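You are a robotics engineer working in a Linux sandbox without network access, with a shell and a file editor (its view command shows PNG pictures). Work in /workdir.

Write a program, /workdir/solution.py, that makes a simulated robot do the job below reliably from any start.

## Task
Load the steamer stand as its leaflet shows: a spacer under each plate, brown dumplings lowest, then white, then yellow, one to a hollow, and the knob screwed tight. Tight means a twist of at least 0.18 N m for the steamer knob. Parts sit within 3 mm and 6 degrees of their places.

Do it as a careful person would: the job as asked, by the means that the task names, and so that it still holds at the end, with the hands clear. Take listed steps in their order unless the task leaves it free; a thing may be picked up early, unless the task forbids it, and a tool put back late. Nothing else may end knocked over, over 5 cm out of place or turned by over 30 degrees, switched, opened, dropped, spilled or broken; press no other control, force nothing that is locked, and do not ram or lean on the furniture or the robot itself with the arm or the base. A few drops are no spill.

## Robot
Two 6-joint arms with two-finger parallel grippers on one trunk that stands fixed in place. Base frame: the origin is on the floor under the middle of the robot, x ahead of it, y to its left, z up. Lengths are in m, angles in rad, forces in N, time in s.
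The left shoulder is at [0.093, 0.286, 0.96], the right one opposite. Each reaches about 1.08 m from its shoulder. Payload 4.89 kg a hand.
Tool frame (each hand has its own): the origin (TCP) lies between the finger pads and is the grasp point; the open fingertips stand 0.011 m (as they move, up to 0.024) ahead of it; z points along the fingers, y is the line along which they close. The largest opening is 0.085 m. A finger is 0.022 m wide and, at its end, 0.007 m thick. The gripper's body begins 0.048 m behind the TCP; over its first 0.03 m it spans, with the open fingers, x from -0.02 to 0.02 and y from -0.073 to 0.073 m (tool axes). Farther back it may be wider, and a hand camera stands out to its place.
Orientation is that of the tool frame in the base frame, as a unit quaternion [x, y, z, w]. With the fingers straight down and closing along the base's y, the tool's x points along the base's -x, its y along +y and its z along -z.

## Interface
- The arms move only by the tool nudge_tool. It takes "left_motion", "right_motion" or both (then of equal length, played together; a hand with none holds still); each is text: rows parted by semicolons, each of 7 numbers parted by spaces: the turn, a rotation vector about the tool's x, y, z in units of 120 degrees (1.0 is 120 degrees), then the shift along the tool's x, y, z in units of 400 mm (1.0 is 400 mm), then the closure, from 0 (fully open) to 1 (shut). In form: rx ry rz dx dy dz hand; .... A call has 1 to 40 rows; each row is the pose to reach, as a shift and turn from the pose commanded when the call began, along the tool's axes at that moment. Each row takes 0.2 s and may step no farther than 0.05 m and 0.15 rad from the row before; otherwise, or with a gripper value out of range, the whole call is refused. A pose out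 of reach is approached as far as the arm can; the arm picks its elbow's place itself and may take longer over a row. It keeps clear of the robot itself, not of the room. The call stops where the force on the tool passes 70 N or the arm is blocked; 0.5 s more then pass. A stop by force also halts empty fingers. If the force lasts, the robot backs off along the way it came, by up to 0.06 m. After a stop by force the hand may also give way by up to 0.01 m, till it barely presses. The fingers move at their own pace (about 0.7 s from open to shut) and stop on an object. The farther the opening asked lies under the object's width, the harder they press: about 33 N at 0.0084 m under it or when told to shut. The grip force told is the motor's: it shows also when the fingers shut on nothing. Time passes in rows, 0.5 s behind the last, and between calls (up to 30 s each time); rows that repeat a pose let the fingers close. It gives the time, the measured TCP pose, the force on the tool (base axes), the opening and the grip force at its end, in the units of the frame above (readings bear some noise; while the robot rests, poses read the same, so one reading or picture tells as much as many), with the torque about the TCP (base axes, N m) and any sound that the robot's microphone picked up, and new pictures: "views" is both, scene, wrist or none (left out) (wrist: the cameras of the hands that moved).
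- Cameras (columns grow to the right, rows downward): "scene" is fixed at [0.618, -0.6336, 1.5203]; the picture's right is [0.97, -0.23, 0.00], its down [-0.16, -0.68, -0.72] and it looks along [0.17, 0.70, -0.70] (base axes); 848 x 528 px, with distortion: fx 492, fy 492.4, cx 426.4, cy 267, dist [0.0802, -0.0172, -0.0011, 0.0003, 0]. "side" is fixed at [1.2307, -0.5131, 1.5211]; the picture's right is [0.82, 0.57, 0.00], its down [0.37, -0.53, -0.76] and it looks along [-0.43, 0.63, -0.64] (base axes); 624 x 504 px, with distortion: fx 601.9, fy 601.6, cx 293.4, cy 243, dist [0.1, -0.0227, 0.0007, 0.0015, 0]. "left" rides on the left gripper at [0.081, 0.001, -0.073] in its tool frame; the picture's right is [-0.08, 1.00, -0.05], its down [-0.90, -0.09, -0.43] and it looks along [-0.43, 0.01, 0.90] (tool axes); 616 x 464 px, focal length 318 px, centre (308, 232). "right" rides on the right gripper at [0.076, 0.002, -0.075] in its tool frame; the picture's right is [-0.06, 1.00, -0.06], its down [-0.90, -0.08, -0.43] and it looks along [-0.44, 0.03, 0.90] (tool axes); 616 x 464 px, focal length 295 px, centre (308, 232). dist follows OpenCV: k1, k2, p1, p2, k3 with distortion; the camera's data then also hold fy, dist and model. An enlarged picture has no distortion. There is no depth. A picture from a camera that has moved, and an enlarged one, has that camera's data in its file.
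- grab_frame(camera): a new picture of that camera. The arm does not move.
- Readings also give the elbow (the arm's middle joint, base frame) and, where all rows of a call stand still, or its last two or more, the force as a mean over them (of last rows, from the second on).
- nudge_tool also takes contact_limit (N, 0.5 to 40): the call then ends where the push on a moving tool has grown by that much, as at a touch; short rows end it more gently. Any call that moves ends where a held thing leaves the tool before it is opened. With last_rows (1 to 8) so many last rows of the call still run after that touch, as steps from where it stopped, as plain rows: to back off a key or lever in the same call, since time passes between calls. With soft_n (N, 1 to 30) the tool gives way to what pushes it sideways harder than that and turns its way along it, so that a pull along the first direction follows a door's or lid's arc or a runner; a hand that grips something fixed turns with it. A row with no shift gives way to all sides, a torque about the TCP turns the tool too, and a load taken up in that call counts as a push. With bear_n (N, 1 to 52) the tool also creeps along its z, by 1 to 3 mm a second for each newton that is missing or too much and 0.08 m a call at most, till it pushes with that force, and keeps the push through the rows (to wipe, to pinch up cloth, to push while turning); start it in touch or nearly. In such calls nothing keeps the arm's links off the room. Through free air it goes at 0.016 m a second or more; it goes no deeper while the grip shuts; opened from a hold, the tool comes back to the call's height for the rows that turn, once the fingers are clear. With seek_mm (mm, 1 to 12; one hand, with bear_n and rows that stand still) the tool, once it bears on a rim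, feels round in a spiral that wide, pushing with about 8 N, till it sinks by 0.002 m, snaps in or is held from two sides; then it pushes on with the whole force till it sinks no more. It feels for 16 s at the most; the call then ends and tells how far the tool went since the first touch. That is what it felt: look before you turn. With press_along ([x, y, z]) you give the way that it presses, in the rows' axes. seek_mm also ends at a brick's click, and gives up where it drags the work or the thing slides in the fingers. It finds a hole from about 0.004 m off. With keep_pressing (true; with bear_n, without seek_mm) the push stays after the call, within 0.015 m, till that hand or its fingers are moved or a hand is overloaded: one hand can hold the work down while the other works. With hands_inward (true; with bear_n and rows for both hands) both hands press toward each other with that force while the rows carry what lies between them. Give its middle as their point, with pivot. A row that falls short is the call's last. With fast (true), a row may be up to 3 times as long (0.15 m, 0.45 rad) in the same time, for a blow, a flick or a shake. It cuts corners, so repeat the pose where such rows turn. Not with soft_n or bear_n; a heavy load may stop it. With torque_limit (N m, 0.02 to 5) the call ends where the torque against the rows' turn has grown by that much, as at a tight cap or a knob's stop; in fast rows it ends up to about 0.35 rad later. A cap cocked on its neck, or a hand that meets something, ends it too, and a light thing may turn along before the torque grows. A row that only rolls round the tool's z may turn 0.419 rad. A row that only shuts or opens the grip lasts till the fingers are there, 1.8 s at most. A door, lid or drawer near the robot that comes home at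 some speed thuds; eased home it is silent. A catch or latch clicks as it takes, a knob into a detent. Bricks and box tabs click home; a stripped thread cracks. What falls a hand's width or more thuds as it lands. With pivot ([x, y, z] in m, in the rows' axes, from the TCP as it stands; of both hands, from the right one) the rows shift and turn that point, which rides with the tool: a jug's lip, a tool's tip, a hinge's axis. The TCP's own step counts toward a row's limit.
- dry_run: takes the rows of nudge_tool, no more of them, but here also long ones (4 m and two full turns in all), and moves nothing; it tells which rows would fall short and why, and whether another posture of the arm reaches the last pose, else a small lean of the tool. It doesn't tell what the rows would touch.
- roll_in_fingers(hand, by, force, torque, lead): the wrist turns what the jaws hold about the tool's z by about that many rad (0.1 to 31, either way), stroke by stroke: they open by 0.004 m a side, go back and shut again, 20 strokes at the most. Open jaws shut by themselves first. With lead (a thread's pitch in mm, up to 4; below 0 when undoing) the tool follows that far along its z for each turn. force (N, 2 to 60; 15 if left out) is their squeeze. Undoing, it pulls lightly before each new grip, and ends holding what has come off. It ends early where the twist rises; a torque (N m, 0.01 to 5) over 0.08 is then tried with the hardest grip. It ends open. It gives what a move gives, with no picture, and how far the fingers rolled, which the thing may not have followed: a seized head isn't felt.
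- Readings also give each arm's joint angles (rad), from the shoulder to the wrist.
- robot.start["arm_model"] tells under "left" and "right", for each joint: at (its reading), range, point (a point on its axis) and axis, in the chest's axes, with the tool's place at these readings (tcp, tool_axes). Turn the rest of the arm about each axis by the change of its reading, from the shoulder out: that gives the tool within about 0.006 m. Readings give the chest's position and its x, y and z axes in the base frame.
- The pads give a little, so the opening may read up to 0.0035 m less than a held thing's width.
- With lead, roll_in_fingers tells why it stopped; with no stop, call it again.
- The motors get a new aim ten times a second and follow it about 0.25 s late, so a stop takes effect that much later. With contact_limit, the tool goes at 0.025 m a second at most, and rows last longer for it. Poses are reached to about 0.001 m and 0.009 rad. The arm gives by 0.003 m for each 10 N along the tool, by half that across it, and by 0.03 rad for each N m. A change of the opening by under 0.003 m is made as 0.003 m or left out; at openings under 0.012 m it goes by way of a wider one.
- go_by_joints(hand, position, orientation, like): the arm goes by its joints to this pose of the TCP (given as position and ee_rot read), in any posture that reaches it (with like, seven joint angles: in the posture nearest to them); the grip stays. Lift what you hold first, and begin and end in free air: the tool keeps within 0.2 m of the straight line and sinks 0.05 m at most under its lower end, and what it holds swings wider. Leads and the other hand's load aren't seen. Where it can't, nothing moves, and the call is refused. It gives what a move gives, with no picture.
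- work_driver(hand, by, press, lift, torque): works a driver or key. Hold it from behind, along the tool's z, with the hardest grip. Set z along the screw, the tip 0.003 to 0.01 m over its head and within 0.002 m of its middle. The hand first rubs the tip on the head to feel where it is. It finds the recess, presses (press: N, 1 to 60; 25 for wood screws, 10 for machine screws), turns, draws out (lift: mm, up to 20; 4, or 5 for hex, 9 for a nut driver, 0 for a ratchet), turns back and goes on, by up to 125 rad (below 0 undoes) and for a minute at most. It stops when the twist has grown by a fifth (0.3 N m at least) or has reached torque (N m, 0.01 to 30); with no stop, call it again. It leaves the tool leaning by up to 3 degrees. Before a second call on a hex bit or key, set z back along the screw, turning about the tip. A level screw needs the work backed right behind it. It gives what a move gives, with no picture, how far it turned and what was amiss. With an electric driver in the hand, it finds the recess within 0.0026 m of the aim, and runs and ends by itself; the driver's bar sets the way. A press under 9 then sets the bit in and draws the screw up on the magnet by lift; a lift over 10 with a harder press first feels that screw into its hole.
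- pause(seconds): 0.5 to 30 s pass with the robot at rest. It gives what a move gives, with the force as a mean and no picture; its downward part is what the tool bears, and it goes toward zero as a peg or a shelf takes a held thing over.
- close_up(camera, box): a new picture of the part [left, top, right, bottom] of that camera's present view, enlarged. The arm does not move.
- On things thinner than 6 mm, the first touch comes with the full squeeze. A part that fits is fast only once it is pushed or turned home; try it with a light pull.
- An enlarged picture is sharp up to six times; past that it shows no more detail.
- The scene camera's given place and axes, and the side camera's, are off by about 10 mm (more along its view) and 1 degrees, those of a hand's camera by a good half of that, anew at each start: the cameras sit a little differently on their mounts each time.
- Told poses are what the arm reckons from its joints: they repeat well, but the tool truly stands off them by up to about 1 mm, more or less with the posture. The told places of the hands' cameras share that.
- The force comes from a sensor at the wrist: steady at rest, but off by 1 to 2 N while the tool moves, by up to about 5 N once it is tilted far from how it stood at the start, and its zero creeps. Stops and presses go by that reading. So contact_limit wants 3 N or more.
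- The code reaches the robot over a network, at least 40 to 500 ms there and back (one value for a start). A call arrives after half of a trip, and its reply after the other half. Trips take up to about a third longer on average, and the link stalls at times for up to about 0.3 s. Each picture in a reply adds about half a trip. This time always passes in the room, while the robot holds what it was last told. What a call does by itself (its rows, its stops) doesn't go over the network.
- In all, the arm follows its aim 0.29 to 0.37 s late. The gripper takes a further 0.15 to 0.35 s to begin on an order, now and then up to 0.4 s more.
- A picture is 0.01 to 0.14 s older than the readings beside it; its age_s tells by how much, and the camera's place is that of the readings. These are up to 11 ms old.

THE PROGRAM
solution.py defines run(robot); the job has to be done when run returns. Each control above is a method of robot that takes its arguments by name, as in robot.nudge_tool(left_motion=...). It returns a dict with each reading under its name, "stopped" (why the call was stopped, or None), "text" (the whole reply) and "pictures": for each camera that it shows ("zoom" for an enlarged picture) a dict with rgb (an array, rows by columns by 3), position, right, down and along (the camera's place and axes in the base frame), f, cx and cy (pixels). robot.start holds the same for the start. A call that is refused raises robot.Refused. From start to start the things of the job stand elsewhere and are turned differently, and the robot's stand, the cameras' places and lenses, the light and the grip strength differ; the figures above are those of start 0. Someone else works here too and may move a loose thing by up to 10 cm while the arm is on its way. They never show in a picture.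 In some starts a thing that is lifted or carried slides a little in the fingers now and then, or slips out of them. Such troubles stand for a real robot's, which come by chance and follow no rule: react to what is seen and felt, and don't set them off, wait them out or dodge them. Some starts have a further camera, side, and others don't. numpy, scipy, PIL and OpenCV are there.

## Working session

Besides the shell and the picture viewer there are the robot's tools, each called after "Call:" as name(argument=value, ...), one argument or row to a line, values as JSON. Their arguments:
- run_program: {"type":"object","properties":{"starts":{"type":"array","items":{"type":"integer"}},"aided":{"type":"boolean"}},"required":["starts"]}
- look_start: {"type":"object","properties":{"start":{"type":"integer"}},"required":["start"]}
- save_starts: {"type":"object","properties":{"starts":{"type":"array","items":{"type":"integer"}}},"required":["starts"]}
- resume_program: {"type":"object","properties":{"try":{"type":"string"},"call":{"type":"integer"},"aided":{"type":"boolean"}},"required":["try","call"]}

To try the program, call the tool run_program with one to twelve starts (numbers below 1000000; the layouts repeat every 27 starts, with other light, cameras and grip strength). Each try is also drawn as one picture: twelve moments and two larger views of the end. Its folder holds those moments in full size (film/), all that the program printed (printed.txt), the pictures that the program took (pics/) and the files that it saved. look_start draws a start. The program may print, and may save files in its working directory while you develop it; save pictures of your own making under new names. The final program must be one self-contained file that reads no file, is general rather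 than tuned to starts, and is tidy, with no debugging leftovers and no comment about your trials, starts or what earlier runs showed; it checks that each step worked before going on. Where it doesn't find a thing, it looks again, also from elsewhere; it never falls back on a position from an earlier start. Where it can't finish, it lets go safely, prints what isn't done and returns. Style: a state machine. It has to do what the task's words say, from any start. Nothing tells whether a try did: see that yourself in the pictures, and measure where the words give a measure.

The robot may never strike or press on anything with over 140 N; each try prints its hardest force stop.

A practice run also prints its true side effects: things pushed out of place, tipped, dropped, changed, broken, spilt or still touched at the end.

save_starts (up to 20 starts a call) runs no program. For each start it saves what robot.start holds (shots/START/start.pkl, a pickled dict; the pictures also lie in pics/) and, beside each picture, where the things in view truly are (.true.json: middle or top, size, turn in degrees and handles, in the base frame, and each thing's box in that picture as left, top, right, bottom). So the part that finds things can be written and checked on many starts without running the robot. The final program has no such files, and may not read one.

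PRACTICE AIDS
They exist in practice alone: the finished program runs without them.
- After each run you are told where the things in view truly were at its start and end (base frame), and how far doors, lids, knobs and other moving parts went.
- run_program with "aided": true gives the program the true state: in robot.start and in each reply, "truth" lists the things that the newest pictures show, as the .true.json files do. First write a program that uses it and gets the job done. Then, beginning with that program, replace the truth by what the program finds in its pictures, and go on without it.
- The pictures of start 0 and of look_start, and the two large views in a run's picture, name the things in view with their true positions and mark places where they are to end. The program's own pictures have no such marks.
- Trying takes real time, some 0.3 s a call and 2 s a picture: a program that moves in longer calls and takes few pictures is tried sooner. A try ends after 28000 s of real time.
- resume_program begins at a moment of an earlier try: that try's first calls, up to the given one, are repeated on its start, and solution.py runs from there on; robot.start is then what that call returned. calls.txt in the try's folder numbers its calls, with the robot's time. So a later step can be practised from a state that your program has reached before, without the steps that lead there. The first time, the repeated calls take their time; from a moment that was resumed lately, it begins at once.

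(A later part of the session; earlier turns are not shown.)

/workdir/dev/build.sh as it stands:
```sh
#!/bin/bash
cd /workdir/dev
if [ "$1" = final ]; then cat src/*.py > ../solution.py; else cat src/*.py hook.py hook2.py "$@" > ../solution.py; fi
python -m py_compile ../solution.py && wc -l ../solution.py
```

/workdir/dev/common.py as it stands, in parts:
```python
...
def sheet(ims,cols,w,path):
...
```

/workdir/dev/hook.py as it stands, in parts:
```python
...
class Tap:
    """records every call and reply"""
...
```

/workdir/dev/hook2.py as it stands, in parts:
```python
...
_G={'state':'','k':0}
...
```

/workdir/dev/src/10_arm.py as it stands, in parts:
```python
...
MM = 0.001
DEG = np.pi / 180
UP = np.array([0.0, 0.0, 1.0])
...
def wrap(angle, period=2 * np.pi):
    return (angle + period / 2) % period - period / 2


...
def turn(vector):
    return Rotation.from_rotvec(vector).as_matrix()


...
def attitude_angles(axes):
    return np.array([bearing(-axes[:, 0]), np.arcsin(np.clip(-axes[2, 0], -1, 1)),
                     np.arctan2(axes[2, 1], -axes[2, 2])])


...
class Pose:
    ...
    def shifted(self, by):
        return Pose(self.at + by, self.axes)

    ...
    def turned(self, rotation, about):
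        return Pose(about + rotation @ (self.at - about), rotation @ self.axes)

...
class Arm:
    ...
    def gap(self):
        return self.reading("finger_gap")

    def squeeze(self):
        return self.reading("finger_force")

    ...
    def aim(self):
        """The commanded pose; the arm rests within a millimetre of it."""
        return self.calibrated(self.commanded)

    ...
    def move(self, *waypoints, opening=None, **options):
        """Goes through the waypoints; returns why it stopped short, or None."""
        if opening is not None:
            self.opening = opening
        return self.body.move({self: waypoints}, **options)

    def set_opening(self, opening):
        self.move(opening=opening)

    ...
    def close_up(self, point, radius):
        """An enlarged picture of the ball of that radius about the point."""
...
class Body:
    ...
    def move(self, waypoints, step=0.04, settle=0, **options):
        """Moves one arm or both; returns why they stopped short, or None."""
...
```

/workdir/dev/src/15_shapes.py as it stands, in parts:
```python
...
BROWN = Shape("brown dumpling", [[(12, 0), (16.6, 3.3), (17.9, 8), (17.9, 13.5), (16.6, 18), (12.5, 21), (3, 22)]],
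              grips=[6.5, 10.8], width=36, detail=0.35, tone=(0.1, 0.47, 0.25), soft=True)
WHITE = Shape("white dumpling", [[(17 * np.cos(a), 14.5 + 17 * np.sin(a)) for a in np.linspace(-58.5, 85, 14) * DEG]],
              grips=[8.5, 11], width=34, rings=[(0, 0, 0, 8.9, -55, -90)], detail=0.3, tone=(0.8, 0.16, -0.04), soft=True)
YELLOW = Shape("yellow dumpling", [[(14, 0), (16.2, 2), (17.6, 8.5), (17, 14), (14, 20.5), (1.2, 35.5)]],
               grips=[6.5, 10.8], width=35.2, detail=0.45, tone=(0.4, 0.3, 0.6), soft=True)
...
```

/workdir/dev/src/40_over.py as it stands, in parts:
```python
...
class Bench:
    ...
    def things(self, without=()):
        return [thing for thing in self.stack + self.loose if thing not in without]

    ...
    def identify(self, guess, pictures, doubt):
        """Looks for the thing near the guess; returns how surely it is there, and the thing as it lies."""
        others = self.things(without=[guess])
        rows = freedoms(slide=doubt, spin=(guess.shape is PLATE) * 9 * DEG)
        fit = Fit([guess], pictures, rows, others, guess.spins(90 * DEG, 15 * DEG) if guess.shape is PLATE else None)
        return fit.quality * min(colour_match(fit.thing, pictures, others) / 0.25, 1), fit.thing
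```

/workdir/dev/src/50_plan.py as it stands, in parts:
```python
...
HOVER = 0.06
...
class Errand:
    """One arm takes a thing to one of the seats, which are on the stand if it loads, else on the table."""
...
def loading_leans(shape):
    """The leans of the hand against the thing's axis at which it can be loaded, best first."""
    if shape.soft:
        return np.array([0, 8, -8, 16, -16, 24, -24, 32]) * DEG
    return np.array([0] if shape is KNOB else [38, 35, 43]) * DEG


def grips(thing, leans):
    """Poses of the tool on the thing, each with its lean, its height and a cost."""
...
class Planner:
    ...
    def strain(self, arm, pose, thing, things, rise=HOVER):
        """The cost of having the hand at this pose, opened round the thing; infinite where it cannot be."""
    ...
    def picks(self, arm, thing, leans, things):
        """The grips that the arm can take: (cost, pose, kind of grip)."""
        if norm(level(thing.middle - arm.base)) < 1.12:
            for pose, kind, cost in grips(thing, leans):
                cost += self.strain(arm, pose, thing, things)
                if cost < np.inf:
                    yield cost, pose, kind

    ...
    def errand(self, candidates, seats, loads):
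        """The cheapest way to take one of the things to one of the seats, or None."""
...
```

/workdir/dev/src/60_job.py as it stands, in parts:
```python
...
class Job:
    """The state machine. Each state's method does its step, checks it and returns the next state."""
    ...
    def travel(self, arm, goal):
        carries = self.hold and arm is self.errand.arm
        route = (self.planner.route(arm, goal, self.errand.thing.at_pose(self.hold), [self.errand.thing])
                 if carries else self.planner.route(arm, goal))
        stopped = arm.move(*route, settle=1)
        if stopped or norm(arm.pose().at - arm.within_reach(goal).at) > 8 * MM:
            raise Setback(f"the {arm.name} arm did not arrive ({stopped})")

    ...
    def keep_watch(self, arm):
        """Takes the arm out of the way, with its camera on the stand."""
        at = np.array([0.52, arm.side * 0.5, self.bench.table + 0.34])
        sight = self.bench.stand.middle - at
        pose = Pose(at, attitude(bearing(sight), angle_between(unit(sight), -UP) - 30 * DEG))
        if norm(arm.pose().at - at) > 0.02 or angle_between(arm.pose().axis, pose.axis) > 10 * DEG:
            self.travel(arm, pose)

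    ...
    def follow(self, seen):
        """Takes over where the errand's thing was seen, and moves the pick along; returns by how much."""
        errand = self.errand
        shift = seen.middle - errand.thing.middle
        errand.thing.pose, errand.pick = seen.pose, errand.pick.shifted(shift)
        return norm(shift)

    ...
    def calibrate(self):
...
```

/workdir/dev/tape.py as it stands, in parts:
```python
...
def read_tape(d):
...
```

Call:
run_program(
  starts=[17,1,7],
  aided=true,
)

```text
start 17: the program ran to its end; ended at 251 s after 182 calls; force stops 0; side effects: ds jaggery2 broken; picture: runs/013_start17/film.png
truly, at the start (base frame, m): steamer stand middle [0.853, 0.047, 0.852], turned -168.0 degrees; spacer tube middle [0.674, -0.265, 0.763], turned -105.0 degrees; steamer plate middle [0.719, 0.25, 0.766], turned -54.0 degrees; jaggery dumpling middle [0.805, -0.122, 0.765], turned -112.0 degrees; jaggery dumpling middle [0.774, -0.313, 0.766], turned -29.0 degrees; jaggery dumpling middle [0.841, -0.254, 0.765], turned 51.0 degrees; jaggery dumpling middle [0.908, -0.276, 0.765], turned 177.0 degrees; spacer tube middle [0.98, -0.061, 0.763], turned -9.0 degrees; steamer plate middle [0.715, 0.444, 0.766], turned -44.0 degrees; rice dumpling middle [0.853, -0.109, 0.77], turned 57.0 degrees; rice dumpling middle [0.881, -0.317, 0.77], turned 149.0 degrees; rice dumpling middle [0.775, -0.246, 0.77], turned 0.0 degrees; rice dumpling middle [0.9, -0.17, 0.77], turned 91.0 degrees; spacer tube middle [0.672, -0.176, 0.763], turned -17.0 degrees; steamer plate middle [0.908, 0.339, 0.766], turned -27.0 degrees; saffron dumpling middle [0.781, -0.188, 0.773], turned -70.0 degrees
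truly, at the end (base frame, m): steamer stand middle [0.853, 0.047, 0.852], turned -168.0 degrees; spacer tube middle [0.674, -0.265, 0.763], turned -105.0 degrees; steamer plate middle [0.719, 0.25, 0.766], turned -54.0 degrees; jaggery dumpling middle [0.805, -0.122, 0.766], turned -113.0 degrees; jaggery dumpling middle [0.774, -0.313, 0.765], turned -29.0 degrees; jaggery dumpling middle [0.841, -0.254, 0.766], turned 51.0 degrees; jaggery dumpling middle [0.908, -0.276, 0.765], turned 177.0 degrees; spacer tube middle [0.98, -0.061, 0.763], turned -9.0 degrees; steamer plate middle [0.715, 0.444, 0.766], turned -44.0 degrees; rice dumpling middle [0.853, -0.109, 0.77], turned 57.0 degrees; rice dumpling middle [0.881, -0.317, 0.77], turned 149.0 degrees; rice dumpling middle [0.775, -0.245, 0.77], turned 0.0 degrees; rice dumpling middle [0.9, -0.17, 0.77], turned 91.0 degrees; spacer tube middle [0.672, -0.176, 0.763], turned -17.0 degrees; steamer plate middle [0.908, 0.339, 0.766], turned -27.0 degrees; saffron dumpling middle [0.781, -0.188, 0.773], turned -70.0 degrees

start 1: the program ran to its end; ended at 166 s after 108 calls; force stops 0; side effects: ds jaggery2 broken; picture: runs/013_start1/film.png
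truly, at the start (base frame, m): steamer stand middle [0.964, 0.037, 0.844], turned -7.0 degrees; spacer tube middle [0.595, -0.229, 0.755], turned 95.0 degrees; steamer plate middle [0.743, 0.146, 0.758], turned -50.0 degrees; jaggery dumpling middle [0.742, -0.163, 0.758], turned -100.0 degrees; jaggery dumpling middle [0.855, -0.25, 0.758], turned 99.0 degrees; jaggery dumpling middle [0.739, -0.288, 0.758], turned 77.0 degrees; jaggery dumpling middle [0.716, -0.349, 0.758], turned -77.0 degrees; spacer tube middle [0.618, -0.061, 0.755], turned 126.0 degrees; steamer plate middle [0.759, 0.33, 0.758], turned -50.0 degrees; rice dumpling middle [0.811, -0.186, 0.763], turned -98.0 degrees; rice dumpling middle [0.862, -0.197, 0.763], turned -76.0 degrees; rice dumpling middle [0.842, -0.309, 0.763], turned 158.0 degrees; rice dumpling middle [0.785, -0.38, 0.763], turned -127.0 degrees; spacer tube middle [0.704, -0.027, 0.755], turned -171.0 degrees; steamer plate middle [1.015, 0.297, 0.758], turned 61.0 degrees; saffron dumpling middle [0.8, -0.254, 0.765], turned -109.0 degrees
truly, at the end (base frame, m): steamer stand middle [0.964, 0.037, 0.844], turned -7.0 degrees; spacer tube middle [0.595, -0.229, 0.755], turned 95.0 degrees; steamer plate middle [0.743, 0.146, 0.758], turned -50.0 degrees; jaggery dumpling middle [0.742, -0.163, 0.758], turned -100.0 degrees; jaggery dumpling middle [0.855, -0.25, 0.758], turned 99.0 degrees; jaggery dumpling middle [0.739, -0.288, 0.758], turned 76.0 degrees; jaggery dumpling middle [0.716, -0.349, 0.758], turned -77.0 degrees; spacer tube middle [0.618, -0.061, 0.755], turned 126.0 degrees; steamer plate middle [0.759, 0.33, 0.758], turned -50.0 degrees; rice dumpling middle [0.811, -0.186, 0.763], turned -98.0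 degrees; rice dumpling middle [0.862, -0.197, 0.763], turned -76.0 degrees; rice dumpling middle [0.842, -0.309, 0.763], turned 158.0 degrees; rice dumpling middle [0.785, -0.38, 0.763], turned -127.0 degrees; spacer tube middle [0.704, -0.027, 0.755], turned -171.0 degrees; steamer plate middle [1.015, 0.297, 0.758], turned 61.0 degrees; saffron dumpling middle [0.8, -0.254, 0.765], turned -109.0 degrees

start 7: the program ran to its end; ended at 190 s after 108 calls; force stops 0; side effects: none; picture: runs/013_start7/film.png
truly, at the start (base frame, m): steamer stand middle [0.961, 0.091, 0.831], turned -47.0 degrees; spacer tube middle [0.611, -0.089, 0.751], turned 47.0 degrees; steamer plate middle [0.744, 0.241, 0.754], turned -40.0 degrees; jaggery dumpling middle [0.878, -0.236, 0.754], turned -32.0 degrees; jaggery dumpling middle [0.754, -0.144, 0.754], turned 70.0 degrees; jaggery dumpling middle [0.832, -0.199, 0.754], turned -62.0 degrees; jaggery dumpling middle [0.741, -0.255, 0.754], turned -141.0 degrees; spacer tube middle [0.829, 0.073, 0.751], turned 173.0 degrees; steamer plate middle [0.723, 0.454, 0.754], turned -59.0 degrees; rice dumpling middle [0.877, -0.104, 0.758], turned 63.0 degrees; rice dumpling middle [0.808, -0.146, 0.758], turned -125.0 degrees; rice dumpling middle [0.832, -0.076, 0.758], turned 24.0 degrees; rice dumpling middle [0.87, -0.293, 0.758], turned -9.0 degrees; spacer tube middle [0.626, -0.186, 0.751], turned 95.0 degrees; steamer plate middle [0.915, 0.365, 0.754], turned -65.0 degrees; saffron dumpling middle [0.773, -0.07, 0.761], turned 37.0 degrees
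truly, at the end (base frame, m): steamer stand middle [0.961, 0.091, 0.831], turned -47.0 degrees; spacer tube middle [0.611, -0.089, 0.751], turned 47.0 degrees; steamer plate middle [0.744, 0.241, 0.754], turned -40.0 degrees; jaggery dumpling middle [0.878, -0.236, 0.754], turned -32.0 degrees; jaggery dumpling middle [0.754, -0.144, 0.754], turned 70.0 degrees; jaggery dumpling middle [0.832, -0.199, 0.754], turned -63.0 degrees; jaggery dumpling middle [0.741, -0.255, 0.754], turned -141.0 degrees; spacer tube middle [0.829, 0.073, 0.751], turned 173.0 degrees; steamer plate middle [0.723, 0.454, 0.754], turned -59.0 degrees; rice dumpling middle [0.877, -0.104, 0.758], turned 63.0 degrees; rice dumpling middle [0.808, -0.146, 0.758], turned -125.0 degrees; rice dumpling middle [0.832, -0.076, 0.758], turned 24.0 degrees; rice dumpling middle [0.87, -0.293, 0.758], turned -9.0 degrees; spacer tube middle [0.626, -0.186, 0.751], turned 95.0 degrees; steamer plate middle [0.915, 0.365, 0.754], turned -65.0 degrees; saffron dumpling middle [0.773, -0.07, 0.761], turned 37.0 degrees
```

```bash
cd /workdir/runs; tail -n 50 013*/x.txt | sed 's/truth: //'
```

```text
==> 013_start1/x.txt <==
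lean 0
   0 slow -1.5:0.1 2.7:1.3 5.0:2.5 5.0:2.6 5.0:2.7 5.0:3.1 Fz 0.6 d=[-0.   0.3  0.7] tilt=0 45
   0 fast 3.8:2.2 3.8:1.9 3.8:1.7 3.8:2.1 Fz 1.6 d=[-0.   0.3  0.7] tilt=0 54
   2.5 slow -2.3:0.0 1.2:0.2 5.0:0.0! 4.6:1.0 4.6:0.3 4.6:0.3 Fz 0.0 d=[-0.   0.3  0.7] tilt=0 65
   2.5 fast 4.6:0.1 4.6:0.2 4.6:0.2 4.6:0.3 Fz 0.0 d=[-0.   0.3  0.7] tilt=0 74
   5 slow -2.3:0.2 1.5:0.0 5.0:0.4 5.0:0.5 5.0:0.0 5.0:0.0 Fz 0.0 d=[-0.   1.3  0.7] tilt=0 85
   5 fast 5.0:0.1 5.0:0.0 5.0:0.1 5.0:0.1 Fz 0.0 d=[-0.   0.3  0.7] tilt=0 94
   7 slow -2.3:0.1 1.5:0.1 5.0:0.0 5.0:0.1 5.0:0.0 5.0:0.1 Fz 0.0 d=[-0.   0.3  0.7] tilt=0 105

==> 013_start17/x.txt <==
lean 0
   0 slow -2.5:0.0 1.2:0.4 4.3:3.0 4.3:3.0 4.3:2.2 4.3:2.5 Fz 1.2 d=[ 0.1  0.1 -0.3] tilt=0 45
   0 fast 4.0:1.8 4.0:2.0 4.0:2.0 4.0:1.9 Fz 0.5 d=[ 0.1  0.1 -0.3] tilt=0 54
   2.5 slow -2.5:0.1 1.2:1.1 4.3:2.5 4.3:2.4 4.3:2.4 4.3:2.5 Fz 0.7 d=[0.1 0.1 0.7] tilt=0 65
   2.5 fast 3.4:5.5! 4.3:2.6 4.3:2.4 4.3:3.1 Fz 0.9 d=[ 0.1  1.1 -0.3] tilt=0 74
   5 slow -2.2:0.1 1.5:0.6 4.8:2.3 4.3:2.5 4.3:3.0 4.3:2.6 Fz 0.6 d=[ 0.1  0.1 -0.3] tilt=0 85
   5 fast 4.0:2.2 4.0:1.6 4.0:2.8 4.0:2.4 Fz 0.6 d=[ 0.1  1.1 -0.3] tilt=0 94
   7 slow -1.6:0.0 1.2:0.2 5.1:2.9 5.1:2.7 5.1:3.1 5.1:2.5 Fz 0.8 d=[ 0.1  0.1 -0.3] tilt=0 105
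lean 0
   0 slow -1.6:0.0 1.2:0.9 4.0:2.6 4.0:2.4 4.0:1.8 4.0:1.9 Fz 1.4 d=[ 0.4  0.5 -0.3] tilt=0 119
   0 fast 4.0:2.5 4.0:1.9 4.0:2.2 4.0:2.4 Fz 0.5 d=[ 0.4  0.5 -0.3] tilt=0 128
   2.5 slow -2.5:0.0 1.2:0.7 4.0:2.4 4.0:2.6 4.0:2.4 4.0:2.4 Fz 2.6 d=[0.4 0.5 0.7] tilt=0 139
   2.5 fast 4.0:2.0 4.8:0.3! 4.8:0.8 4.8:1.2 Fz -0.3 d=[ 0.4  0.5 -0.3] tilt=0 148
   5 slow -2.2:0.1 1.2:0.1 4.8:0.5 4.8:1.2 4.8:0.6 4.8:0.3 Fz 0.3 d=[ 0.4  0.5 -0.3] tilt=0 159
   5 fast 2.3:0.1! 4.3:1.1 4.3:0.5 4.3:0.6 Fz -0.3 d=[ 0.4  0.5 -0.3] tilt=0 168
   7 slow -2.5:0.0 1.5:0.1 4.8:0.0 4.8:0.1! 4.8:0.2 4.3:0.6 Fz 0.0 d=[ 0.4  0.5 -0.3] tilt=0 179

==> 013_start7/x.txt <==
lean 0
   0 slow -2.5:0.0 1.2:0.8 4.7:2.6 4.7:3.2 4.7:2.7 4.7:3.0 Fz 0.5 d=[ 0.  -0.6  0.2] tilt=0 45
   0 fast 4.3:1.9 4.3:2.3 4.3:2.1 4.3:1.3 Fz 1.0 d=[0.  0.4 0.2] tilt=0 54
   2.5 slow -2.5:0.1 1.5:0.6 5.1:3.5 5.1:3.6 5.1:3.2 5.1:3.3 Fz 0.8 d=[0.  0.4 0.2] tilt=0 65
   2.5 fast 4.3:2.1 4.3:2.1 4.3:2.7 4.3:1.9 Fz 1.1 d=[0.  0.4 0.2] tilt=0 74
   5 slow -2.2:0.0 1.2:1.4 5.1:2.5 5.1:3.0 5.1:3.6 5.1:3.3 Fz 0.3 d=[ 0.  -0.6  0.2] tilt=0 85
   5 fast 4.3:2.3 4.3:2.5 4.3:1.9 4.3:2.4 Fz 0.9 d=[0.  0.4 0.2] tilt=0 94
   7 slow -2.5:0.1 1.2:1.2 5.1:2.6 5.1:2.1 5.1:2.7 5.1:2.5 Fz 0.3 d=[0.  0.4 0.2] tilt=0 105
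```

```bash
cd /workdir/dev; python - <<'EOF'
from tape import *
ims=[]
for d,ns in (('013_start1',[45,54,65,74,94,105]),('013_start17',[119,128,139,148,168,179])):
    T={n:r for n,_,_,r in read_tape('/workdir/runs/'+d)}
    for n in ns: ims.append(cv2.imread(list(T[n]['pictures'].values())[0]['file'])[:,76:540])
sheet(ims,6,300,'/workdir/pics/a.png')
x=[t for t in T[179]['truth'] if 'jag' in t['name']]; print(x[0])
EOF
```

```text
{'name': 'jaggery dumpling', 'centre': [0.805, -0.122, 0.766], 'size': [0.039, 0.039, 0.024], 'yaw': -113.0, 'tilt': 0, 'foot_top_z': [0.754, 0.777]}
```

View /workdir/pics/a.png

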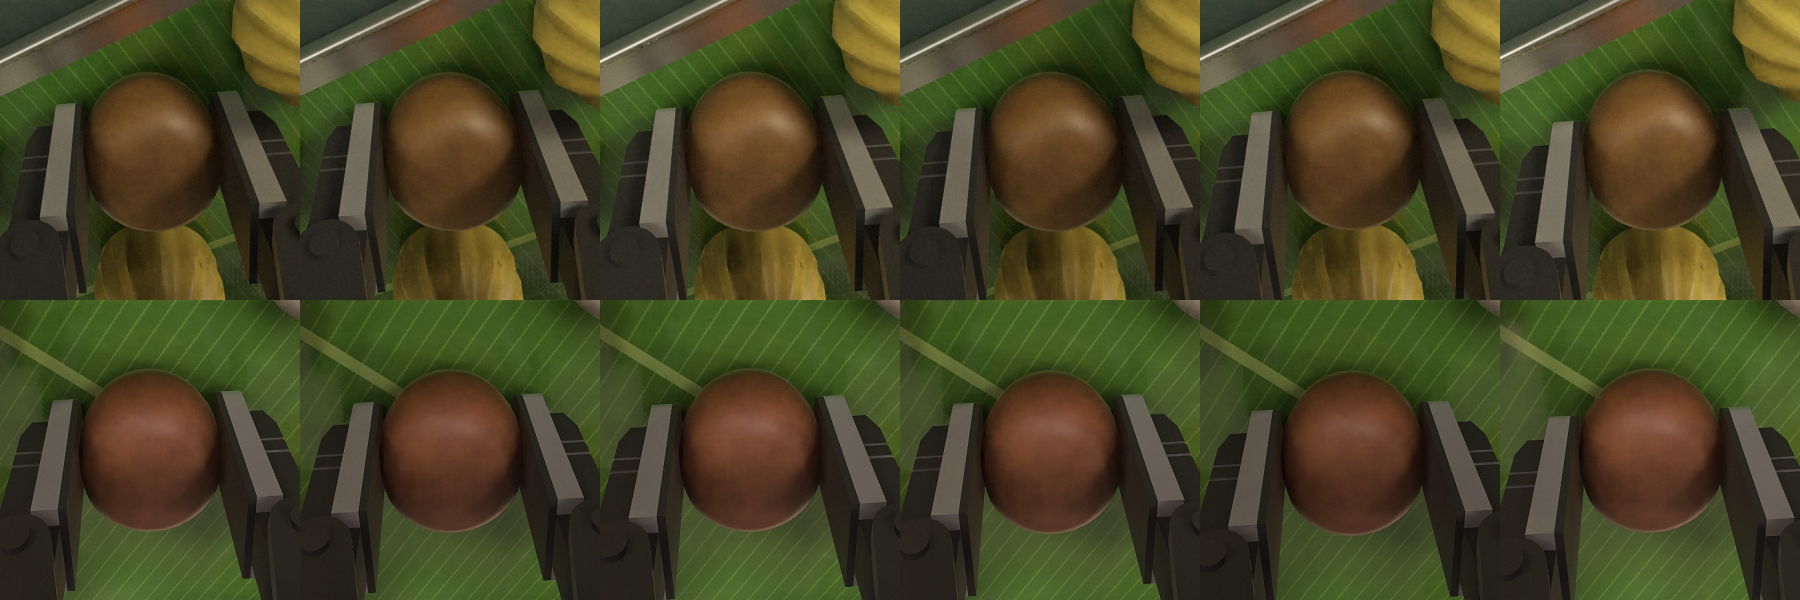

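```bash
cd /workdir/dev; cat > x1.py <<'EOF'

CFG={'base':dict(lean=8,h=7.6),'low':dict(lean=0,h=2.5),'mid':dict(lean=0,h=6.5),'high':dict(lean=0,h=13),'lean30':dict(lean=30,h=3),'roll':dict(lean=0,h=6.5,roll=5),'rise':dict(lean=8,h=5,rise=4),'light':dict(lean=8,h=7.6,sq=3),'steps':dict(lean=8,h=7.6,pre=[0.7,-2.4])}
def run(robot):
    _G['tap']=Tap(robot); _G['fits']=open('fits.pkl','wb'); J=Job(_G['tap']); J.calibrate(); B=J.bench; arm=J.body.right; J.keep_watch(J.body.left)
    out=open('x.txt','w'); rng=np.random.default_rng(int(B.table*1e6))
    for t in [t for t in B.loose if t.shape is BROWN]:
        w=t.width; first=True; names=list(CFG); yaw0=None
        for name in [*rng.permutation(names),*rng.permutation(names)]:
            c=CFG[name]; BROWN.grips=np.array([c['h']])*MM; P=[]
            for pose,_,_ in grips(t,np.array([c['lean']])*DEG):
                pose=pose.turned(turn(pose.axes[:,0]*c.get('roll',0)*DEG),t.middle).shifted(pose.axes[:,0]*c.get('dx',0)*MM); yaw=attitude_angles(pose.axes)[0]
                P.append((J.planner.strain(arm,pose,t,B.things([t]))+(0 if yaw0 is None else 30*abs(wrap(yaw-yaw0))),yaw,pose))
            cost,yaw,pick=min(P,key=lambda p:p[0])
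            if cost==np.inf: continue
            J.errand=Errand(arm,t,pick,[],False)
            if yaw0 is None or abs(wrap(yaw-yaw0))>0.1:
                if yaw0 is not None: arm.move(arm.aim().shifted(HOVER*UP))
                J.travel(arm,pick.shifted(HOVER*UP)); arm.set_opening(t.width+0.01)
            yaw0=yaw; arm.move(pick,step=0.02,settle=1); R=[]; sq=c.get('sq',5.5)
            for o in c.get('pre',[]): s=arm.move(opening=w+o*MM); R+=['pre!']*bool(s)
            for k in range(3):
                s=arm.move(*([pick.shifted(c['rise']*MM*UP)] if 'rise' in c else []),opening=w-sq*MM,step=0.7*MM); R.append('%.1f:%.1f%s'%((w-arm.gap())*1e3,arm.squeeze(),'!'*bool(s)))
            F=arm.squeeze(); arm.set_opening(t.width+0.01)
            print(name,'w%.1f'%((t.width-w)*1e3),' '.join(R),file=out); out.flush()
            if '!' in ''.join(R):
                q,seen=B.identify(t,[arm.close_up(t.middle,0.035)],8*MM); t.pose=seen.pose
                if F<0.25*sq: w-=0.65*sq*MM
                if t.width-w>5*MM or q<0.5: break
        print('--',file=out)
        if yaw0 is not None: arm.move(arm.aim().shifted(HOVER*UP))
EOF
./build.sh x1.py; cat > xs.py <<'EOF'
import sys,glob,collections
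C=collections.defaultdict(lambda:[0,0,0,0])
for f in sorted(glob.glob('/workdir/runs/'+sys.argv[1]+'*/x.txt')):
    print(f.split('/')[3],end=' ')
    for l in open(f):
        a=l.split()
        if len(a)>1:
            k=2*(a[1]!='w0.0'); C[a[0]][k+1]+=1; C[a[0]][k]+='!' in l
            print('\n     '+l.strip()+' ' if '!' in l else '.',end='')
        else: print('|',end='')
    print()
for k,v in C.items(): print(k,'fresh %d/%d dented %d/%d'%tuple(v))
EOF
```

```text
1643 ../solution.py
```

Call:
run_program(
  starts=[17,1,2,7],
  aided=true,
)

```text
start 17: the program ran to its end; ended at 334 s after 246 calls; force stops 0; side effects: ds jaggery0 broken; ds jaggery1 broken; ds jaggery2 broken; ds jaggery3 broken; picture: runs/014_start17/film.png
truly, at the start (base frame, m): steamer stand middle [0.853, 0.047, 0.852], turned -168.0 degrees; spacer tube middle [0.674, -0.265, 0.763], turned -105.0 degrees; steamer plate middle [0.719, 0.25, 0.766], turned -54.0 degrees; jaggery dumpling middle [0.805, -0.122, 0.765], turned -112.0 degrees; jaggery dumpling middle [0.774, -0.313, 0.766], turned -29.0 degrees; jaggery dumpling middle [0.841, -0.254, 0.765], turned 51.0 degrees; jaggery dumpling middle [0.908, -0.276, 0.765], turned 177.0 degrees; spacer tube middle [0.98, -0.061, 0.763], turned -9.0 degrees; steamer plate middle [0.715, 0.444, 0.766], turned -44.0 degrees; rice dumpling middle [0.853, -0.109, 0.77], turned 57.0 degrees; rice dumpling middle [0.881, -0.317, 0.77], turned 149.0 degrees; rice dumpling middle [0.775, -0.246, 0.77], turned 0.0 degrees; rice dumpling middle [0.9, -0.17, 0.77], turned 91.0 degrees; spacer tube middle [0.672, -0.176, 0.763], turned -17.0 degrees; steamer plate middle [0.908, 0.339, 0.766], turned -27.0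 degrees; saffron dumpling middle [0.781, -0.188, 0.773], turned -70.0 degrees
truly, at the end (base frame, m): steamer stand middle [0.853, 0.047, 0.852], turned -168.0 degrees; steamer plate middle [0.719, 0.25, 0.766], turned -54.0 degrees; jaggery dumpling middle [0.804, -0.122, 0.765], turned -111.0 degrees; jaggery dumpling middle [0.775, -0.314, 0.765], turned -27.0 degrees; jaggery dumpling middle [0.848, -0.282, 0.765], turned 50.0 degrees; jaggery dumpling middle [0.909, -0.278, 0.766], turned -179.0 degrees; spacer tube middle [0.98, -0.061, 0.763], turned -9.0 degrees; steamer plate middle [0.715, 0.444, 0.766], turned -44.0 degrees; rice dumpling middle [0.853, -0.11, 0.77], turned 57.0 degrees; rice dumpling middle [0.881, -0.318, 0.77], turned 149.0 degrees; rice dumpling middle [0.775, -0.246, 0.77], turned 0.0 degrees; rice dumpling middle [0.899, -0.17, 0.77], turned 91.0 degrees; steamer plate middle [0.908, 0.339, 0.766], turned -27.0 degrees; saffron dumpling middle [0.781, -0.188, 0.773], turned -70.0 degrees; saffron dumpling middle [0.827, -0.32, 0.773], turned 14.0 degrees; saffron dumpling middle [0.845, -0.192, 0.773], turned -29.0 degrees

start 1: the program ran to its end; ended at 375 s after 255 calls; force stops 0; side effects: ds jaggery0 broken; ds jaggery2 broken; ds jaggery3 broken; picture: runs/014_start1/film.png
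truly, at the start (base frame, m): steamer stand middle [0.964, 0.037, 0.844], turned -7.0 degrees; spacer tube middle [0.595, -0.229, 0.755], turned 95.0 degrees; steamer plate middle [0.743, 0.146, 0.758], turned -50.0 degrees; jaggery dumpling middle [0.742, -0.163, 0.758], turned -100.0 degrees; jaggery dumpling middle [0.855, -0.25, 0.758], turned 99.0 degrees; jaggery dumpling middle [0.739, -0.288, 0.758], turned 77.0 degrees; jaggery dumpling middle [0.716, -0.349, 0.758], turned -77.0 degrees; spacer tube middle [0.618, -0.061, 0.755], turned 126.0 degrees; steamer plate middle [0.759, 0.33, 0.758], turned -50.0 degrees; rice dumpling middle [0.811, -0.186, 0.763], turned -98.0 degrees; rice dumpling middle [0.862, -0.197, 0.763], turned -76.0 degrees; rice dumpling middle [0.842, -0.309, 0.763], turned 158.0 degrees; rice dumpling middle [0.785, -0.38, 0.763], turned -127.0 degrees; spacer tube middle [0.704, -0.027, 0.755], turned -171.0 degrees; steamer plate middle [1.015, 0.297, 0.758], turned 61.0 degrees; saffron dumpling middle [0.8, -0.254, 0.765], turned -109.0 degrees
truly, at the end (base frame, m): steamer stand middle [0.964, 0.037, 0.844], turned -7.0 degrees; spacer tube middle [0.595, -0.229, 0.755], turned 95.0 degrees; steamer plate middle [0.743, 0.146, 0.758], turned -50.0 degrees; jaggery dumpling middle [0.736, -0.16, 0.758], turned -96.0 degrees; jaggery dumpling middle [0.855, -0.251, 0.758], turned 99.0 degrees; jaggery dumpling middle [0.74, -0.285, 0.758], turned 69.0 degrees; jaggery dumpling middle [0.717, -0.347, 0.758], turned -79.0 degrees; spacer tube middle [0.618, -0.061, 0.755], turned 126.0 degrees; steamer plate middle [0.759, 0.33, 0.758], turned -50.0 degrees; rice dumpling middle [0.81, -0.185, 0.763], turned -97.0 degrees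; rice dumpling middle [0.86, -0.196, 0.763], turned -75.0 degrees; rice dumpling middle [0.841, -0.308, 0.763], turned 158.0 degrees; rice dumpling middle [0.784, -0.38, 0.763], turned -126.0 degrees; spacer tube middle [0.704, -0.027, 0.755], turned -171.0 degrees; steamer plate middle [1.015, 0.297, 0.758], turned 61.0 degrees; saffron dumpling middle [0.799, -0.254, 0.765], turned -108.0 degrees

start 2: the program ran to its end; ended at 223 s after 147 calls; force stops 0; side effects: ds jaggery1 broken; ds jaggery3 broken; picture: runs/014_start2/film.png
truly, at the start (base frame, m): steamer stand middle [0.848, 0.023, 0.828], turned 90.0 degrees; spacer tube middle [0.913, -0.114, 0.745], turned -155.0 degrees; steamer plate middle [0.681, 0.131, 0.748], turned 175.0 degrees; jaggery dumpling middle [0.765, -0.184, 0.748], turned 115.0 degrees; jaggery dumpling middle [0.879, -0.186, 0.748], turned -33.0 degrees; jaggery dumpling middle [0.751, -0.378, 0.748], turned 113.0 degrees; jaggery dumpling middle [0.823, -0.213, 0.748], turned 80.0 degrees; spacer tube middle [0.66, -0.388, 0.745], turned -146.0 degrees; steamer plate middle [0.719, 0.38, 0.748], turned -69.0 degrees; rice dumpling middle [0.763, -0.325, 0.753], turned 14.0 degrees; rice dumpling middle [0.821, -0.264, 0.753], turned 158.0 degrees; rice dumpling middle [0.828, -0.311, 0.753], turned -8.0 degrees; rice dumpling middle [0.817, -0.386, 0.753], turned -128.0 degrees; spacer tube middle [0.958, -0.304, 0.745], turned 123.0 degrees; steamer plate middle [0.879, 0.269, 0.748], turned -51.0 degrees; saffron dumpling middle [0.778, -0.243, 0.755], turned 175.0 degrees
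truly, at the end (base frame, m): steamer stand middle [0.848, 0.023, 0.828], turned 90.0 degrees; spacer tube middle [0.913, -0.114, 0.745], turned -155.0 degrees; steamer plate middle [0.681, 0.131, 0.748], turned 175.0 degrees; jaggery dumpling middle [0.764, -0.184, 0.748], turned 115.0 degrees; jaggery dumpling middle [0.881, -0.186, 0.748], turned -32.0 degrees; jaggery dumpling middle [0.751, -0.378, 0.748], turned 112.0 degrees; jaggery dumpling middle [0.823, -0.213, 0.748], turned 81.0 degrees; spacer tube middle [0.66, -0.388, 0.745], turned -146.0 degrees; steamer plate middle [0.719, 0.38, 0.748], turned -69.0 degrees; rice dumpling middle [0.763, -0.325, 0.753], turned 14.0 degrees; rice dumpling middle [0.821, -0.264, 0.753], turned 158.0 degrees; rice dumpling middle [0.828, -0.311, 0.753], turned -8.0 degrees; rice dumpling middle [0.817, -0.386, 0.753], turned -128.0 degrees; spacer tube middle [0.958, -0.304, 0.745], turned 123.0 degrees; steamer plate middle [0.879, 0.269, 0.748], turned -51.0 degrees; saffron dumpling middle [0.778, -0.243, 0.755], turned 175.0 degrees

start 7: the program ran to its end; ended at 493 s after 283 calls; force stops 0; side effects: ds jaggery1 broken; ds jaggery2 broken; picture: runs/014_start7/film.png
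truly, at the start (base frame, m): steamer stand middle [0.961, 0.091, 0.831], turned -47.0 degrees; spacer tube middle [0.611, -0.089, 0.751], turned 47.0 degrees; steamer plate middle [0.744, 0.241, 0.754], turned -40.0 degrees; jaggery dumpling middle [0.878, -0.236, 0.754], turned -32.0 degrees; jaggery dumpling middle [0.754, -0.144, 0.754], turned 70.0 degrees; jaggery dumpling middle [0.832, -0.199, 0.754], turned -62.0 degrees; jaggery dumpling middle [0.741, -0.255, 0.754], turned -141.0 degrees; spacer tube middle [0.829, 0.073, 0.751], turned 173.0 degrees; steamer plate middle [0.723, 0.454, 0.754], turned -59.0 degrees; rice dumpling middle [0.877, -0.104, 0.758], turned 63.0 degrees; rice dumpling middle [0.808, -0.146, 0.758], turned -125.0 degrees; rice dumpling middle [0.832, -0.076, 0.758], turned 24.0 degrees; rice dumpling middle [0.87, -0.293, 0.758], turned -9.0 degrees; spacer tube middle [0.626, -0.186, 0.751], turned 95.0 degrees; steamer plate middle [0.915, 0.365, 0.754], turned -65.0 degrees; saffron dumpling middle [0.773, -0.07, 0.761], turned 37.0 degrees
truly, at the end (base frame, m): steamer stand middle [0.961, 0.091, 0.831], turned -47.0 degrees; spacer tube middle [0.611, -0.089, 0.751], turned 47.0 degrees; steamer plate middle [0.744, 0.241, 0.754], turned -40.0 degrees; jaggery dumpling middle [0.829, -0.243, 0.754], turned -34.0 degrees; jaggery dumpling middle [0.753, -0.146, 0.754], turned 70.0 degrees; jaggery dumpling middle [0.831, -0.2, 0.754], turned -57.0 degrees; jaggery dumpling middle [0.741, -0.254, 0.754], turned -142.0 degrees; spacer tube middle [0.829, 0.073, 0.751], turned 173.0 degrees; steamer plate middle [0.723, 0.454, 0.754], turned -59.0 degrees; rice dumpling middle [0.877, -0.104, 0.758], turned 63.0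 degrees; rice dumpling middle [0.808, -0.146, 0.758], turned -125.0 degrees; rice dumpling middle [0.832, -0.076, 0.758], turned 24.0 degrees; rice dumpling middle [0.87, -0.293, 0.758], turned -9.0 degrees; spacer tube middle [0.626, -0.186, 0.751], turned 95.0 degrees; steamer plate middle [0.915, 0.365, 0.754], turned -65.0 degrees; saffron dumpling middle [0.773, -0.07, 0.761], turned 37.0 degrees
```

```bash
cd /workdir/dev; python xs.py 014
```

```text
014_start1 ...
     steps w0.0 5.3:0.2! 5.3:0.0 5.3:0.1 ....
     steps w3.6 5.3:0.0! 5.3:0.4 5.3:0.5 |..
     roll w0.0 5.7:0.8! 5.7:1.2 5.7:0.3 ..
     lean30 w3.6 5.3:0.1! 4.9:1.1 4.9:0.9 |.
     steps w0.0 pre! 5.3:1.1 5.3:1.4! 5.3:1.4 |.........
     rise w0.0 5.3:0.1! 5.3:0.1 5.3:0.0 .......
     roll w3.6 5.3:1.6! 5.3:1.1 5.3:1.1 |
014_start17 .
     lean30 w0.0 7.1:29.8 2.0:0.1! 4.8:1.7 
     roll w0.0 5.1:1.1! 5.4:1.3 5.4:0.9 
     base w3.6 4.4:5.7 4.7:0.5! 4.7:1.1 |....
     roll w0.0 9.0:22.2 5.4:0.3! 5.4:0.3 .....
     lean30 w3.6 8.3:0.1 4.1:4.6! 4.7:0.4! |.
     roll w0.0 4.8:1.8! 4.8:2.2 4.8:2.8 .
     high w0.0 7.6:24.0 5.1:0.0! 4.8:0.8 .......
     mid w3.6 1.3:14.3! 4.7:7.4 4.7:1.3! |
     lean30 w0.0 4.3:2.5 2.6:0.0! 5.1:1.6 
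     base w0.0 9.0:23.3 4.0:0.1! 4.0:0.0 .....
     low w3.6 -4.3:0.9 5.2:1.4! 5.2:0.7 |
014_start2 .
     steps w0.0 5.3:0.0! 5.0:1.1 5.0:1.1 |
     base w0.0 4.7:1.6 5.0:3.1! 5.0:2.2 ....
     roll w0.0 4.2:2.3 -4.5:0.1! 3.3:9.7 ...
     base w0.0 4.7:2.9! 5.0:2.2 4.7:2.3 
     high w0.0 5.0:1.9! 5.0:1.6 5.0:1.4 .|.
     high w0.0 -4.5:0.1! 5.0:1.2 5.0:0.6 |
     roll w0.0 9.8:19.7! 5.3:0.0 5.3:0.1 |
014_start7 .
     mid w0.0 5.1:0.0! 4.7:0.2 4.7:0.8 .
     lean30 w3.6 3.9:3.7 -1.3:1.6! 5.1:1.4 |.......
     steps w0.0 5.6:0.1! 5.1:1.0 5.1:1.2 ....
     steps w3.6 pre! 5.5:2.6 5.1:2.6 5.1:2.8 |
     steps w0.0 pre! 5.6:1.8 5.6:2.2 5.6:2.3 ..
     rise w0.0 4.7:1.9! 4.7:1.7 4.7:2.2 ..
     lean30 w0.0 -4.1:0.5! 4.7:1.6! 4.7:1.8 |................|
light fresh 0/10 dented 0/5
mid fresh 1/10 dented 1/5
high fresh 3/11 dented 0/5
steps fresh 5/13 dented 2/5
roll fresh 6/12 dented 1/7
base fresh 3/10 dented 1/5
lean30 fresh 3/8 dented 3/6
rise fresh 2/7 dented 0/2
low fresh 0/2 dented 1/4
```

```bash
cd /workdir/dev; cat > x1.py <<'EOF'

def run(robot):
    _G['tap']=Tap(robot); _G['fits']=open('fits.pkl','wb'); J=Job(_G['tap']); J.calibrate(); B=J.bench; arm=J.body.right; J.keep_watch(J.body.left)
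    out=open('x.txt','w'); rng=np.random.default_rng(int(B.table*1e6))
    for t in [t for t in B.loose if t.shape is BROWN]+[next(t for t in B.loose if t.shape is s) for s in (WHITE,YELLOW)]:
        P=sorted(J.planner.picks(arm,t,loading_leans(t.shape),B.things([t])),key=lambda p:p[0])
        if not P: continue
        J.errand=Errand(arm,t,P[0][1],[],False); J.travel(arm,J.errand.pick.shifted(HOVER*UP)); arm.set_opening(t.width+0.01)
        q,seen=B.identify(t,[arm.close_up(t.middle,0.035)],8*MM)
        if q<0.5: continue
        J.follow(seen); pick=J.errand.pick; arm.move(pick,step=0.02,settle=1); w=t.width
        for sq in ([1.2,1.7,2.2]*5+[2.7]*5+[3.3]*4 if t.shape is BROWN else [1.2,1.7,2.2,2.7,3.3]):
            R=[]
            for p in ([],[pick.shifted(0.008*UP)],[pick]):
                s=arm.move(*p,opening=w-sq*MM,settle=1); R.append('%.1f:%.1f%s'%((w-arm.gap())*1e3,arm.squeeze(),'!'*bool(s)))
            F=arm.squeeze(); arm.set_opening(t.width+0.01)
            print(t.shape.name[0]+str(sq),'w0.0',' '.join(R),file=out); out.flush()
        print('--',file=out)
        arm.move(arm.aim().shifted(HOVER*UP))
EOF
./build.sh x1.py
```

```text
1632 ../solution.py
```

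Call:
run_program(
  starts=[17,15,2],
  aided=true,
)

```text
start 17: the program ran to its end; ended at 670 s after 488 calls; force stops 0; side effects: ds jaggery2 broken; ds jaggery3 broken; picture: runs/015_start17/film.png
truly, at the start (base frame, m): steamer stand middle [0.853, 0.047, 0.852], turned -168.0 degrees; spacer tube middle [0.674, -0.265, 0.763], turned -105.0 degrees; steamer plate middle [0.719, 0.25, 0.766], turned -54.0 degrees; jaggery dumpling middle [0.805, -0.122, 0.765], turned -112.0 degrees; jaggery dumpling middle [0.774, -0.313, 0.766], turned -29.0 degrees; jaggery dumpling middle [0.841, -0.254, 0.765], turned 51.0 degrees; jaggery dumpling middle [0.908, -0.276, 0.765], turned 177.0 degrees; spacer tube middle [0.98, -0.061, 0.763], turned -9.0 degrees; steamer plate middle [0.715, 0.444, 0.766], turned -44.0 degrees; rice dumpling middle [0.853, -0.109, 0.77], turned 57.0 degrees; rice dumpling middle [0.881, -0.317, 0.77], turned 149.0 degrees; rice dumpling middle [0.775, -0.246, 0.77], turned 0.0 degrees; rice dumpling middle [0.9, -0.17, 0.77], turned 91.0 degrees; spacer tube middle [0.672, -0.176, 0.763], turned -17.0 degrees; steamer plate middle [0.908, 0.339, 0.766], turned -27.0 degrees; saffron dumpling middle [0.781, -0.188, 0.773], turned -70.0 degrees
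truly, at the end (base frame, m): steamer stand middle [0.853, 0.047, 0.852], turned -168.0 degrees; spacer tube middle [0.674, -0.265, 0.763], turned -105.0 degrees; steamer plate middle [0.719, 0.25, 0.766], turned -54.0 degrees; jaggery dumpling middle [0.805, -0.122, 0.766], turned -112.0 degrees; jaggery dumpling middle [0.773, -0.313, 0.765], turned -27.0 degrees; jaggery dumpling middle [0.84, -0.254, 0.765], turned 45.0 degrees; jaggery dumpling middle [0.909, -0.276, 0.766], turned 177.0 degrees; spacer tube middle [0.98, -0.061, 0.763], turned -9.0 degrees; steamer plate middle [0.715, 0.444, 0.766], turned -44.0 degrees; rice dumpling middle [0.853, -0.11, 0.77], turned 57.0 degrees; rice dumpling middle [0.881, -0.318, 0.77], turned 149.0 degrees; rice dumpling middle [0.775, -0.246, 0.77], turned 0.0 degrees; rice dumpling middle [0.899, -0.17, 0.77], turned 90.0 degrees; steamer plate middle [0.908, 0.339, 0.766], turned -27.0 degrees; saffron dumpling middle [0.781, -0.188, 0.773], turned -70.0 degrees; saffron dumpling middle [0.827, -0.32, 0.773], turned 14.0 degrees

start 15: the program ran to its end; ended at 652 s after 488 calls; force stops 0; side effects: none; picture: runs/015_start15/film.png
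truly, at the start (base frame, m): steamer stand middle [0.934, 0.034, 0.842], turned 108.0 degrees; spacer tube middle [0.644, -0.183, 0.76], turned -10.0 degrees; steamer plate middle [0.741, 0.174, 0.763], turned -31.0 degrees; jaggery dumpling middle [0.779, -0.21, 0.763], turned -62.0 degrees; jaggery dumpling middle [0.871, -0.368, 0.763], turned 148.0 degrees; jaggery dumpling middle [0.852, -0.187, 0.763], turned 93.0 degrees; jaggery dumpling middle [0.805, -0.307, 0.763], turned 9.0 degrees; spacer tube middle [0.887, -0.081, 0.76], turned 153.0 degrees; steamer plate middle [0.718, 0.354, 0.763], turned -43.0 degrees; rice dumpling middle [0.922, -0.141, 0.768], turned -36.0 degrees; rice dumpling middle [0.856, -0.25, 0.768], turned -28.0 degrees; rice dumpling middle [0.785, -0.26, 0.768], turned -24.0 degrees; rice dumpling middle [0.803, -0.353, 0.768], turned -105.0 degrees; spacer tube middle [1.092, -0.262, 0.76], turned -27.0 degrees; steamer plate middle [0.878, 0.275, 0.763], turned -28.0 degrees; saffron dumpling middle [0.864, -0.307, 0.77], turned -19.0 degrees
truly, at the end (base frame, m): steamer stand middle [0.934, 0.034, 0.842], turned 108.0 degrees; spacer tube middle [0.644, -0.183, 0.76], turned -10.0 degrees; steamer plate middle [0.741, 0.174, 0.763], turned -31.0 degrees; jaggery dumpling middle [0.779, -0.211, 0.763], turned -59.0 degrees; jaggery dumpling middle [0.872, -0.37, 0.763], turned 150.0 degrees; jaggery dumpling middle [0.852, -0.187, 0.763], turned 99.0 degrees; jaggery dumpling middle [0.804, -0.306, 0.763], turned 5.0 degrees; spacer tube middle [0.887, -0.081, 0.76], turned 153.0 degrees; steamer plate middle [0.718, 0.354, 0.763], turned -43.0 degrees; rice dumpling middle [0.922, -0.141, 0.768], turned -36.0 degrees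; rice dumpling middle [0.857, -0.25, 0.768], turned -28.0 degrees; rice dumpling middle [0.785, -0.26, 0.768], turned -24.0 degrees; rice dumpling middle [0.803, -0.353, 0.768], turned -105.0 degrees; spacer tube middle [1.092, -0.262, 0.76], turned -27.0 degrees; steamer plate middle [0.878, 0.275, 0.763], turned -28.0 degrees; saffron dumpling middle [0.864, -0.307, 0.77], turned -19.0 degrees

start 2: the program ran to its end; ended at 644 s after 466 calls; force stops 0; side effects: ds jaggery0 broken; ds jaggery1 broken; ds jaggery2 broken; picture: runs/015_start2/film.png
truly, at the start (base frame, m): steamer stand middle [0.848, 0.023, 0.828], turned 90.0 degrees; spacer tube middle [0.913, -0.114, 0.745], turned -155.0 degrees; steamer plate middle [0.681, 0.131, 0.748], turned 175.0 degrees; jaggery dumpling middle [0.765, -0.184, 0.748], turned 115.0 degrees; jaggery dumpling middle [0.879, -0.186, 0.748], turned -33.0 degrees; jaggery dumpling middle [0.751, -0.378, 0.748], turned 113.0 degrees; jaggery dumpling middle [0.823, -0.213, 0.748], turned 80.0 degrees; spacer tube middle [0.66, -0.388, 0.745], turned -146.0 degrees; steamer plate middle [0.719, 0.38, 0.748], turned -69.0 degrees; rice dumpling middle [0.763, -0.325, 0.753], turned 14.0 degrees; rice dumpling middle [0.821, -0.264, 0.753], turned 158.0 degrees; rice dumpling middle [0.828, -0.311, 0.753], turned -8.0 degrees; rice dumpling middle [0.817, -0.386, 0.753], turned -128.0 degrees; spacer tube middle [0.958, -0.304, 0.745], turned 123.0 degrees; steamer plate middle [0.879, 0.269, 0.748], turned -51.0 degrees; saffron dumpling middle [0.778, -0.243, 0.755], turned 175.0 degrees
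truly, at the end (base frame, m): steamer stand middle [0.848, 0.023, 0.828], turned 90.0 degrees; spacer tube middle [0.913, -0.114, 0.745], turned -155.0 degrees; steamer plate middle [0.681, 0.131, 0.748], turned 175.0 degrees; jaggery dumpling middle [0.765, -0.184, 0.748], turned 114.0 degrees; jaggery dumpling middle [0.879, -0.187, 0.748], turned -36.0 degrees; jaggery dumpling middle [0.751, -0.378, 0.748], turned 111.0 degrees; jaggery dumpling middle [0.823, -0.214, 0.748], turned 80.0 degrees; spacer tube middle [0.66, -0.388, 0.745], turned -146.0 degrees; steamer plate middle [0.719, 0.38, 0.748], turned -69.0 degrees; rice dumpling middle [0.763, -0.325, 0.753], turned 14.0 degrees; rice dumpling middle [0.821, -0.264, 0.753], turned 158.0 degrees; rice dumpling middle [0.828, -0.311, 0.753], turned -8.0 degrees; rice dumpling middle [0.817, -0.386, 0.753], turned -128.0 degrees; spacer tube middle [0.958, -0.304, 0.745], turned 123.0 degrees; steamer plate middle [0.879, 0.269, 0.748], turned -51.0 degrees; saffron dumpling middle [0.778, -0.243, 0.755], turned 175.0 degrees
```

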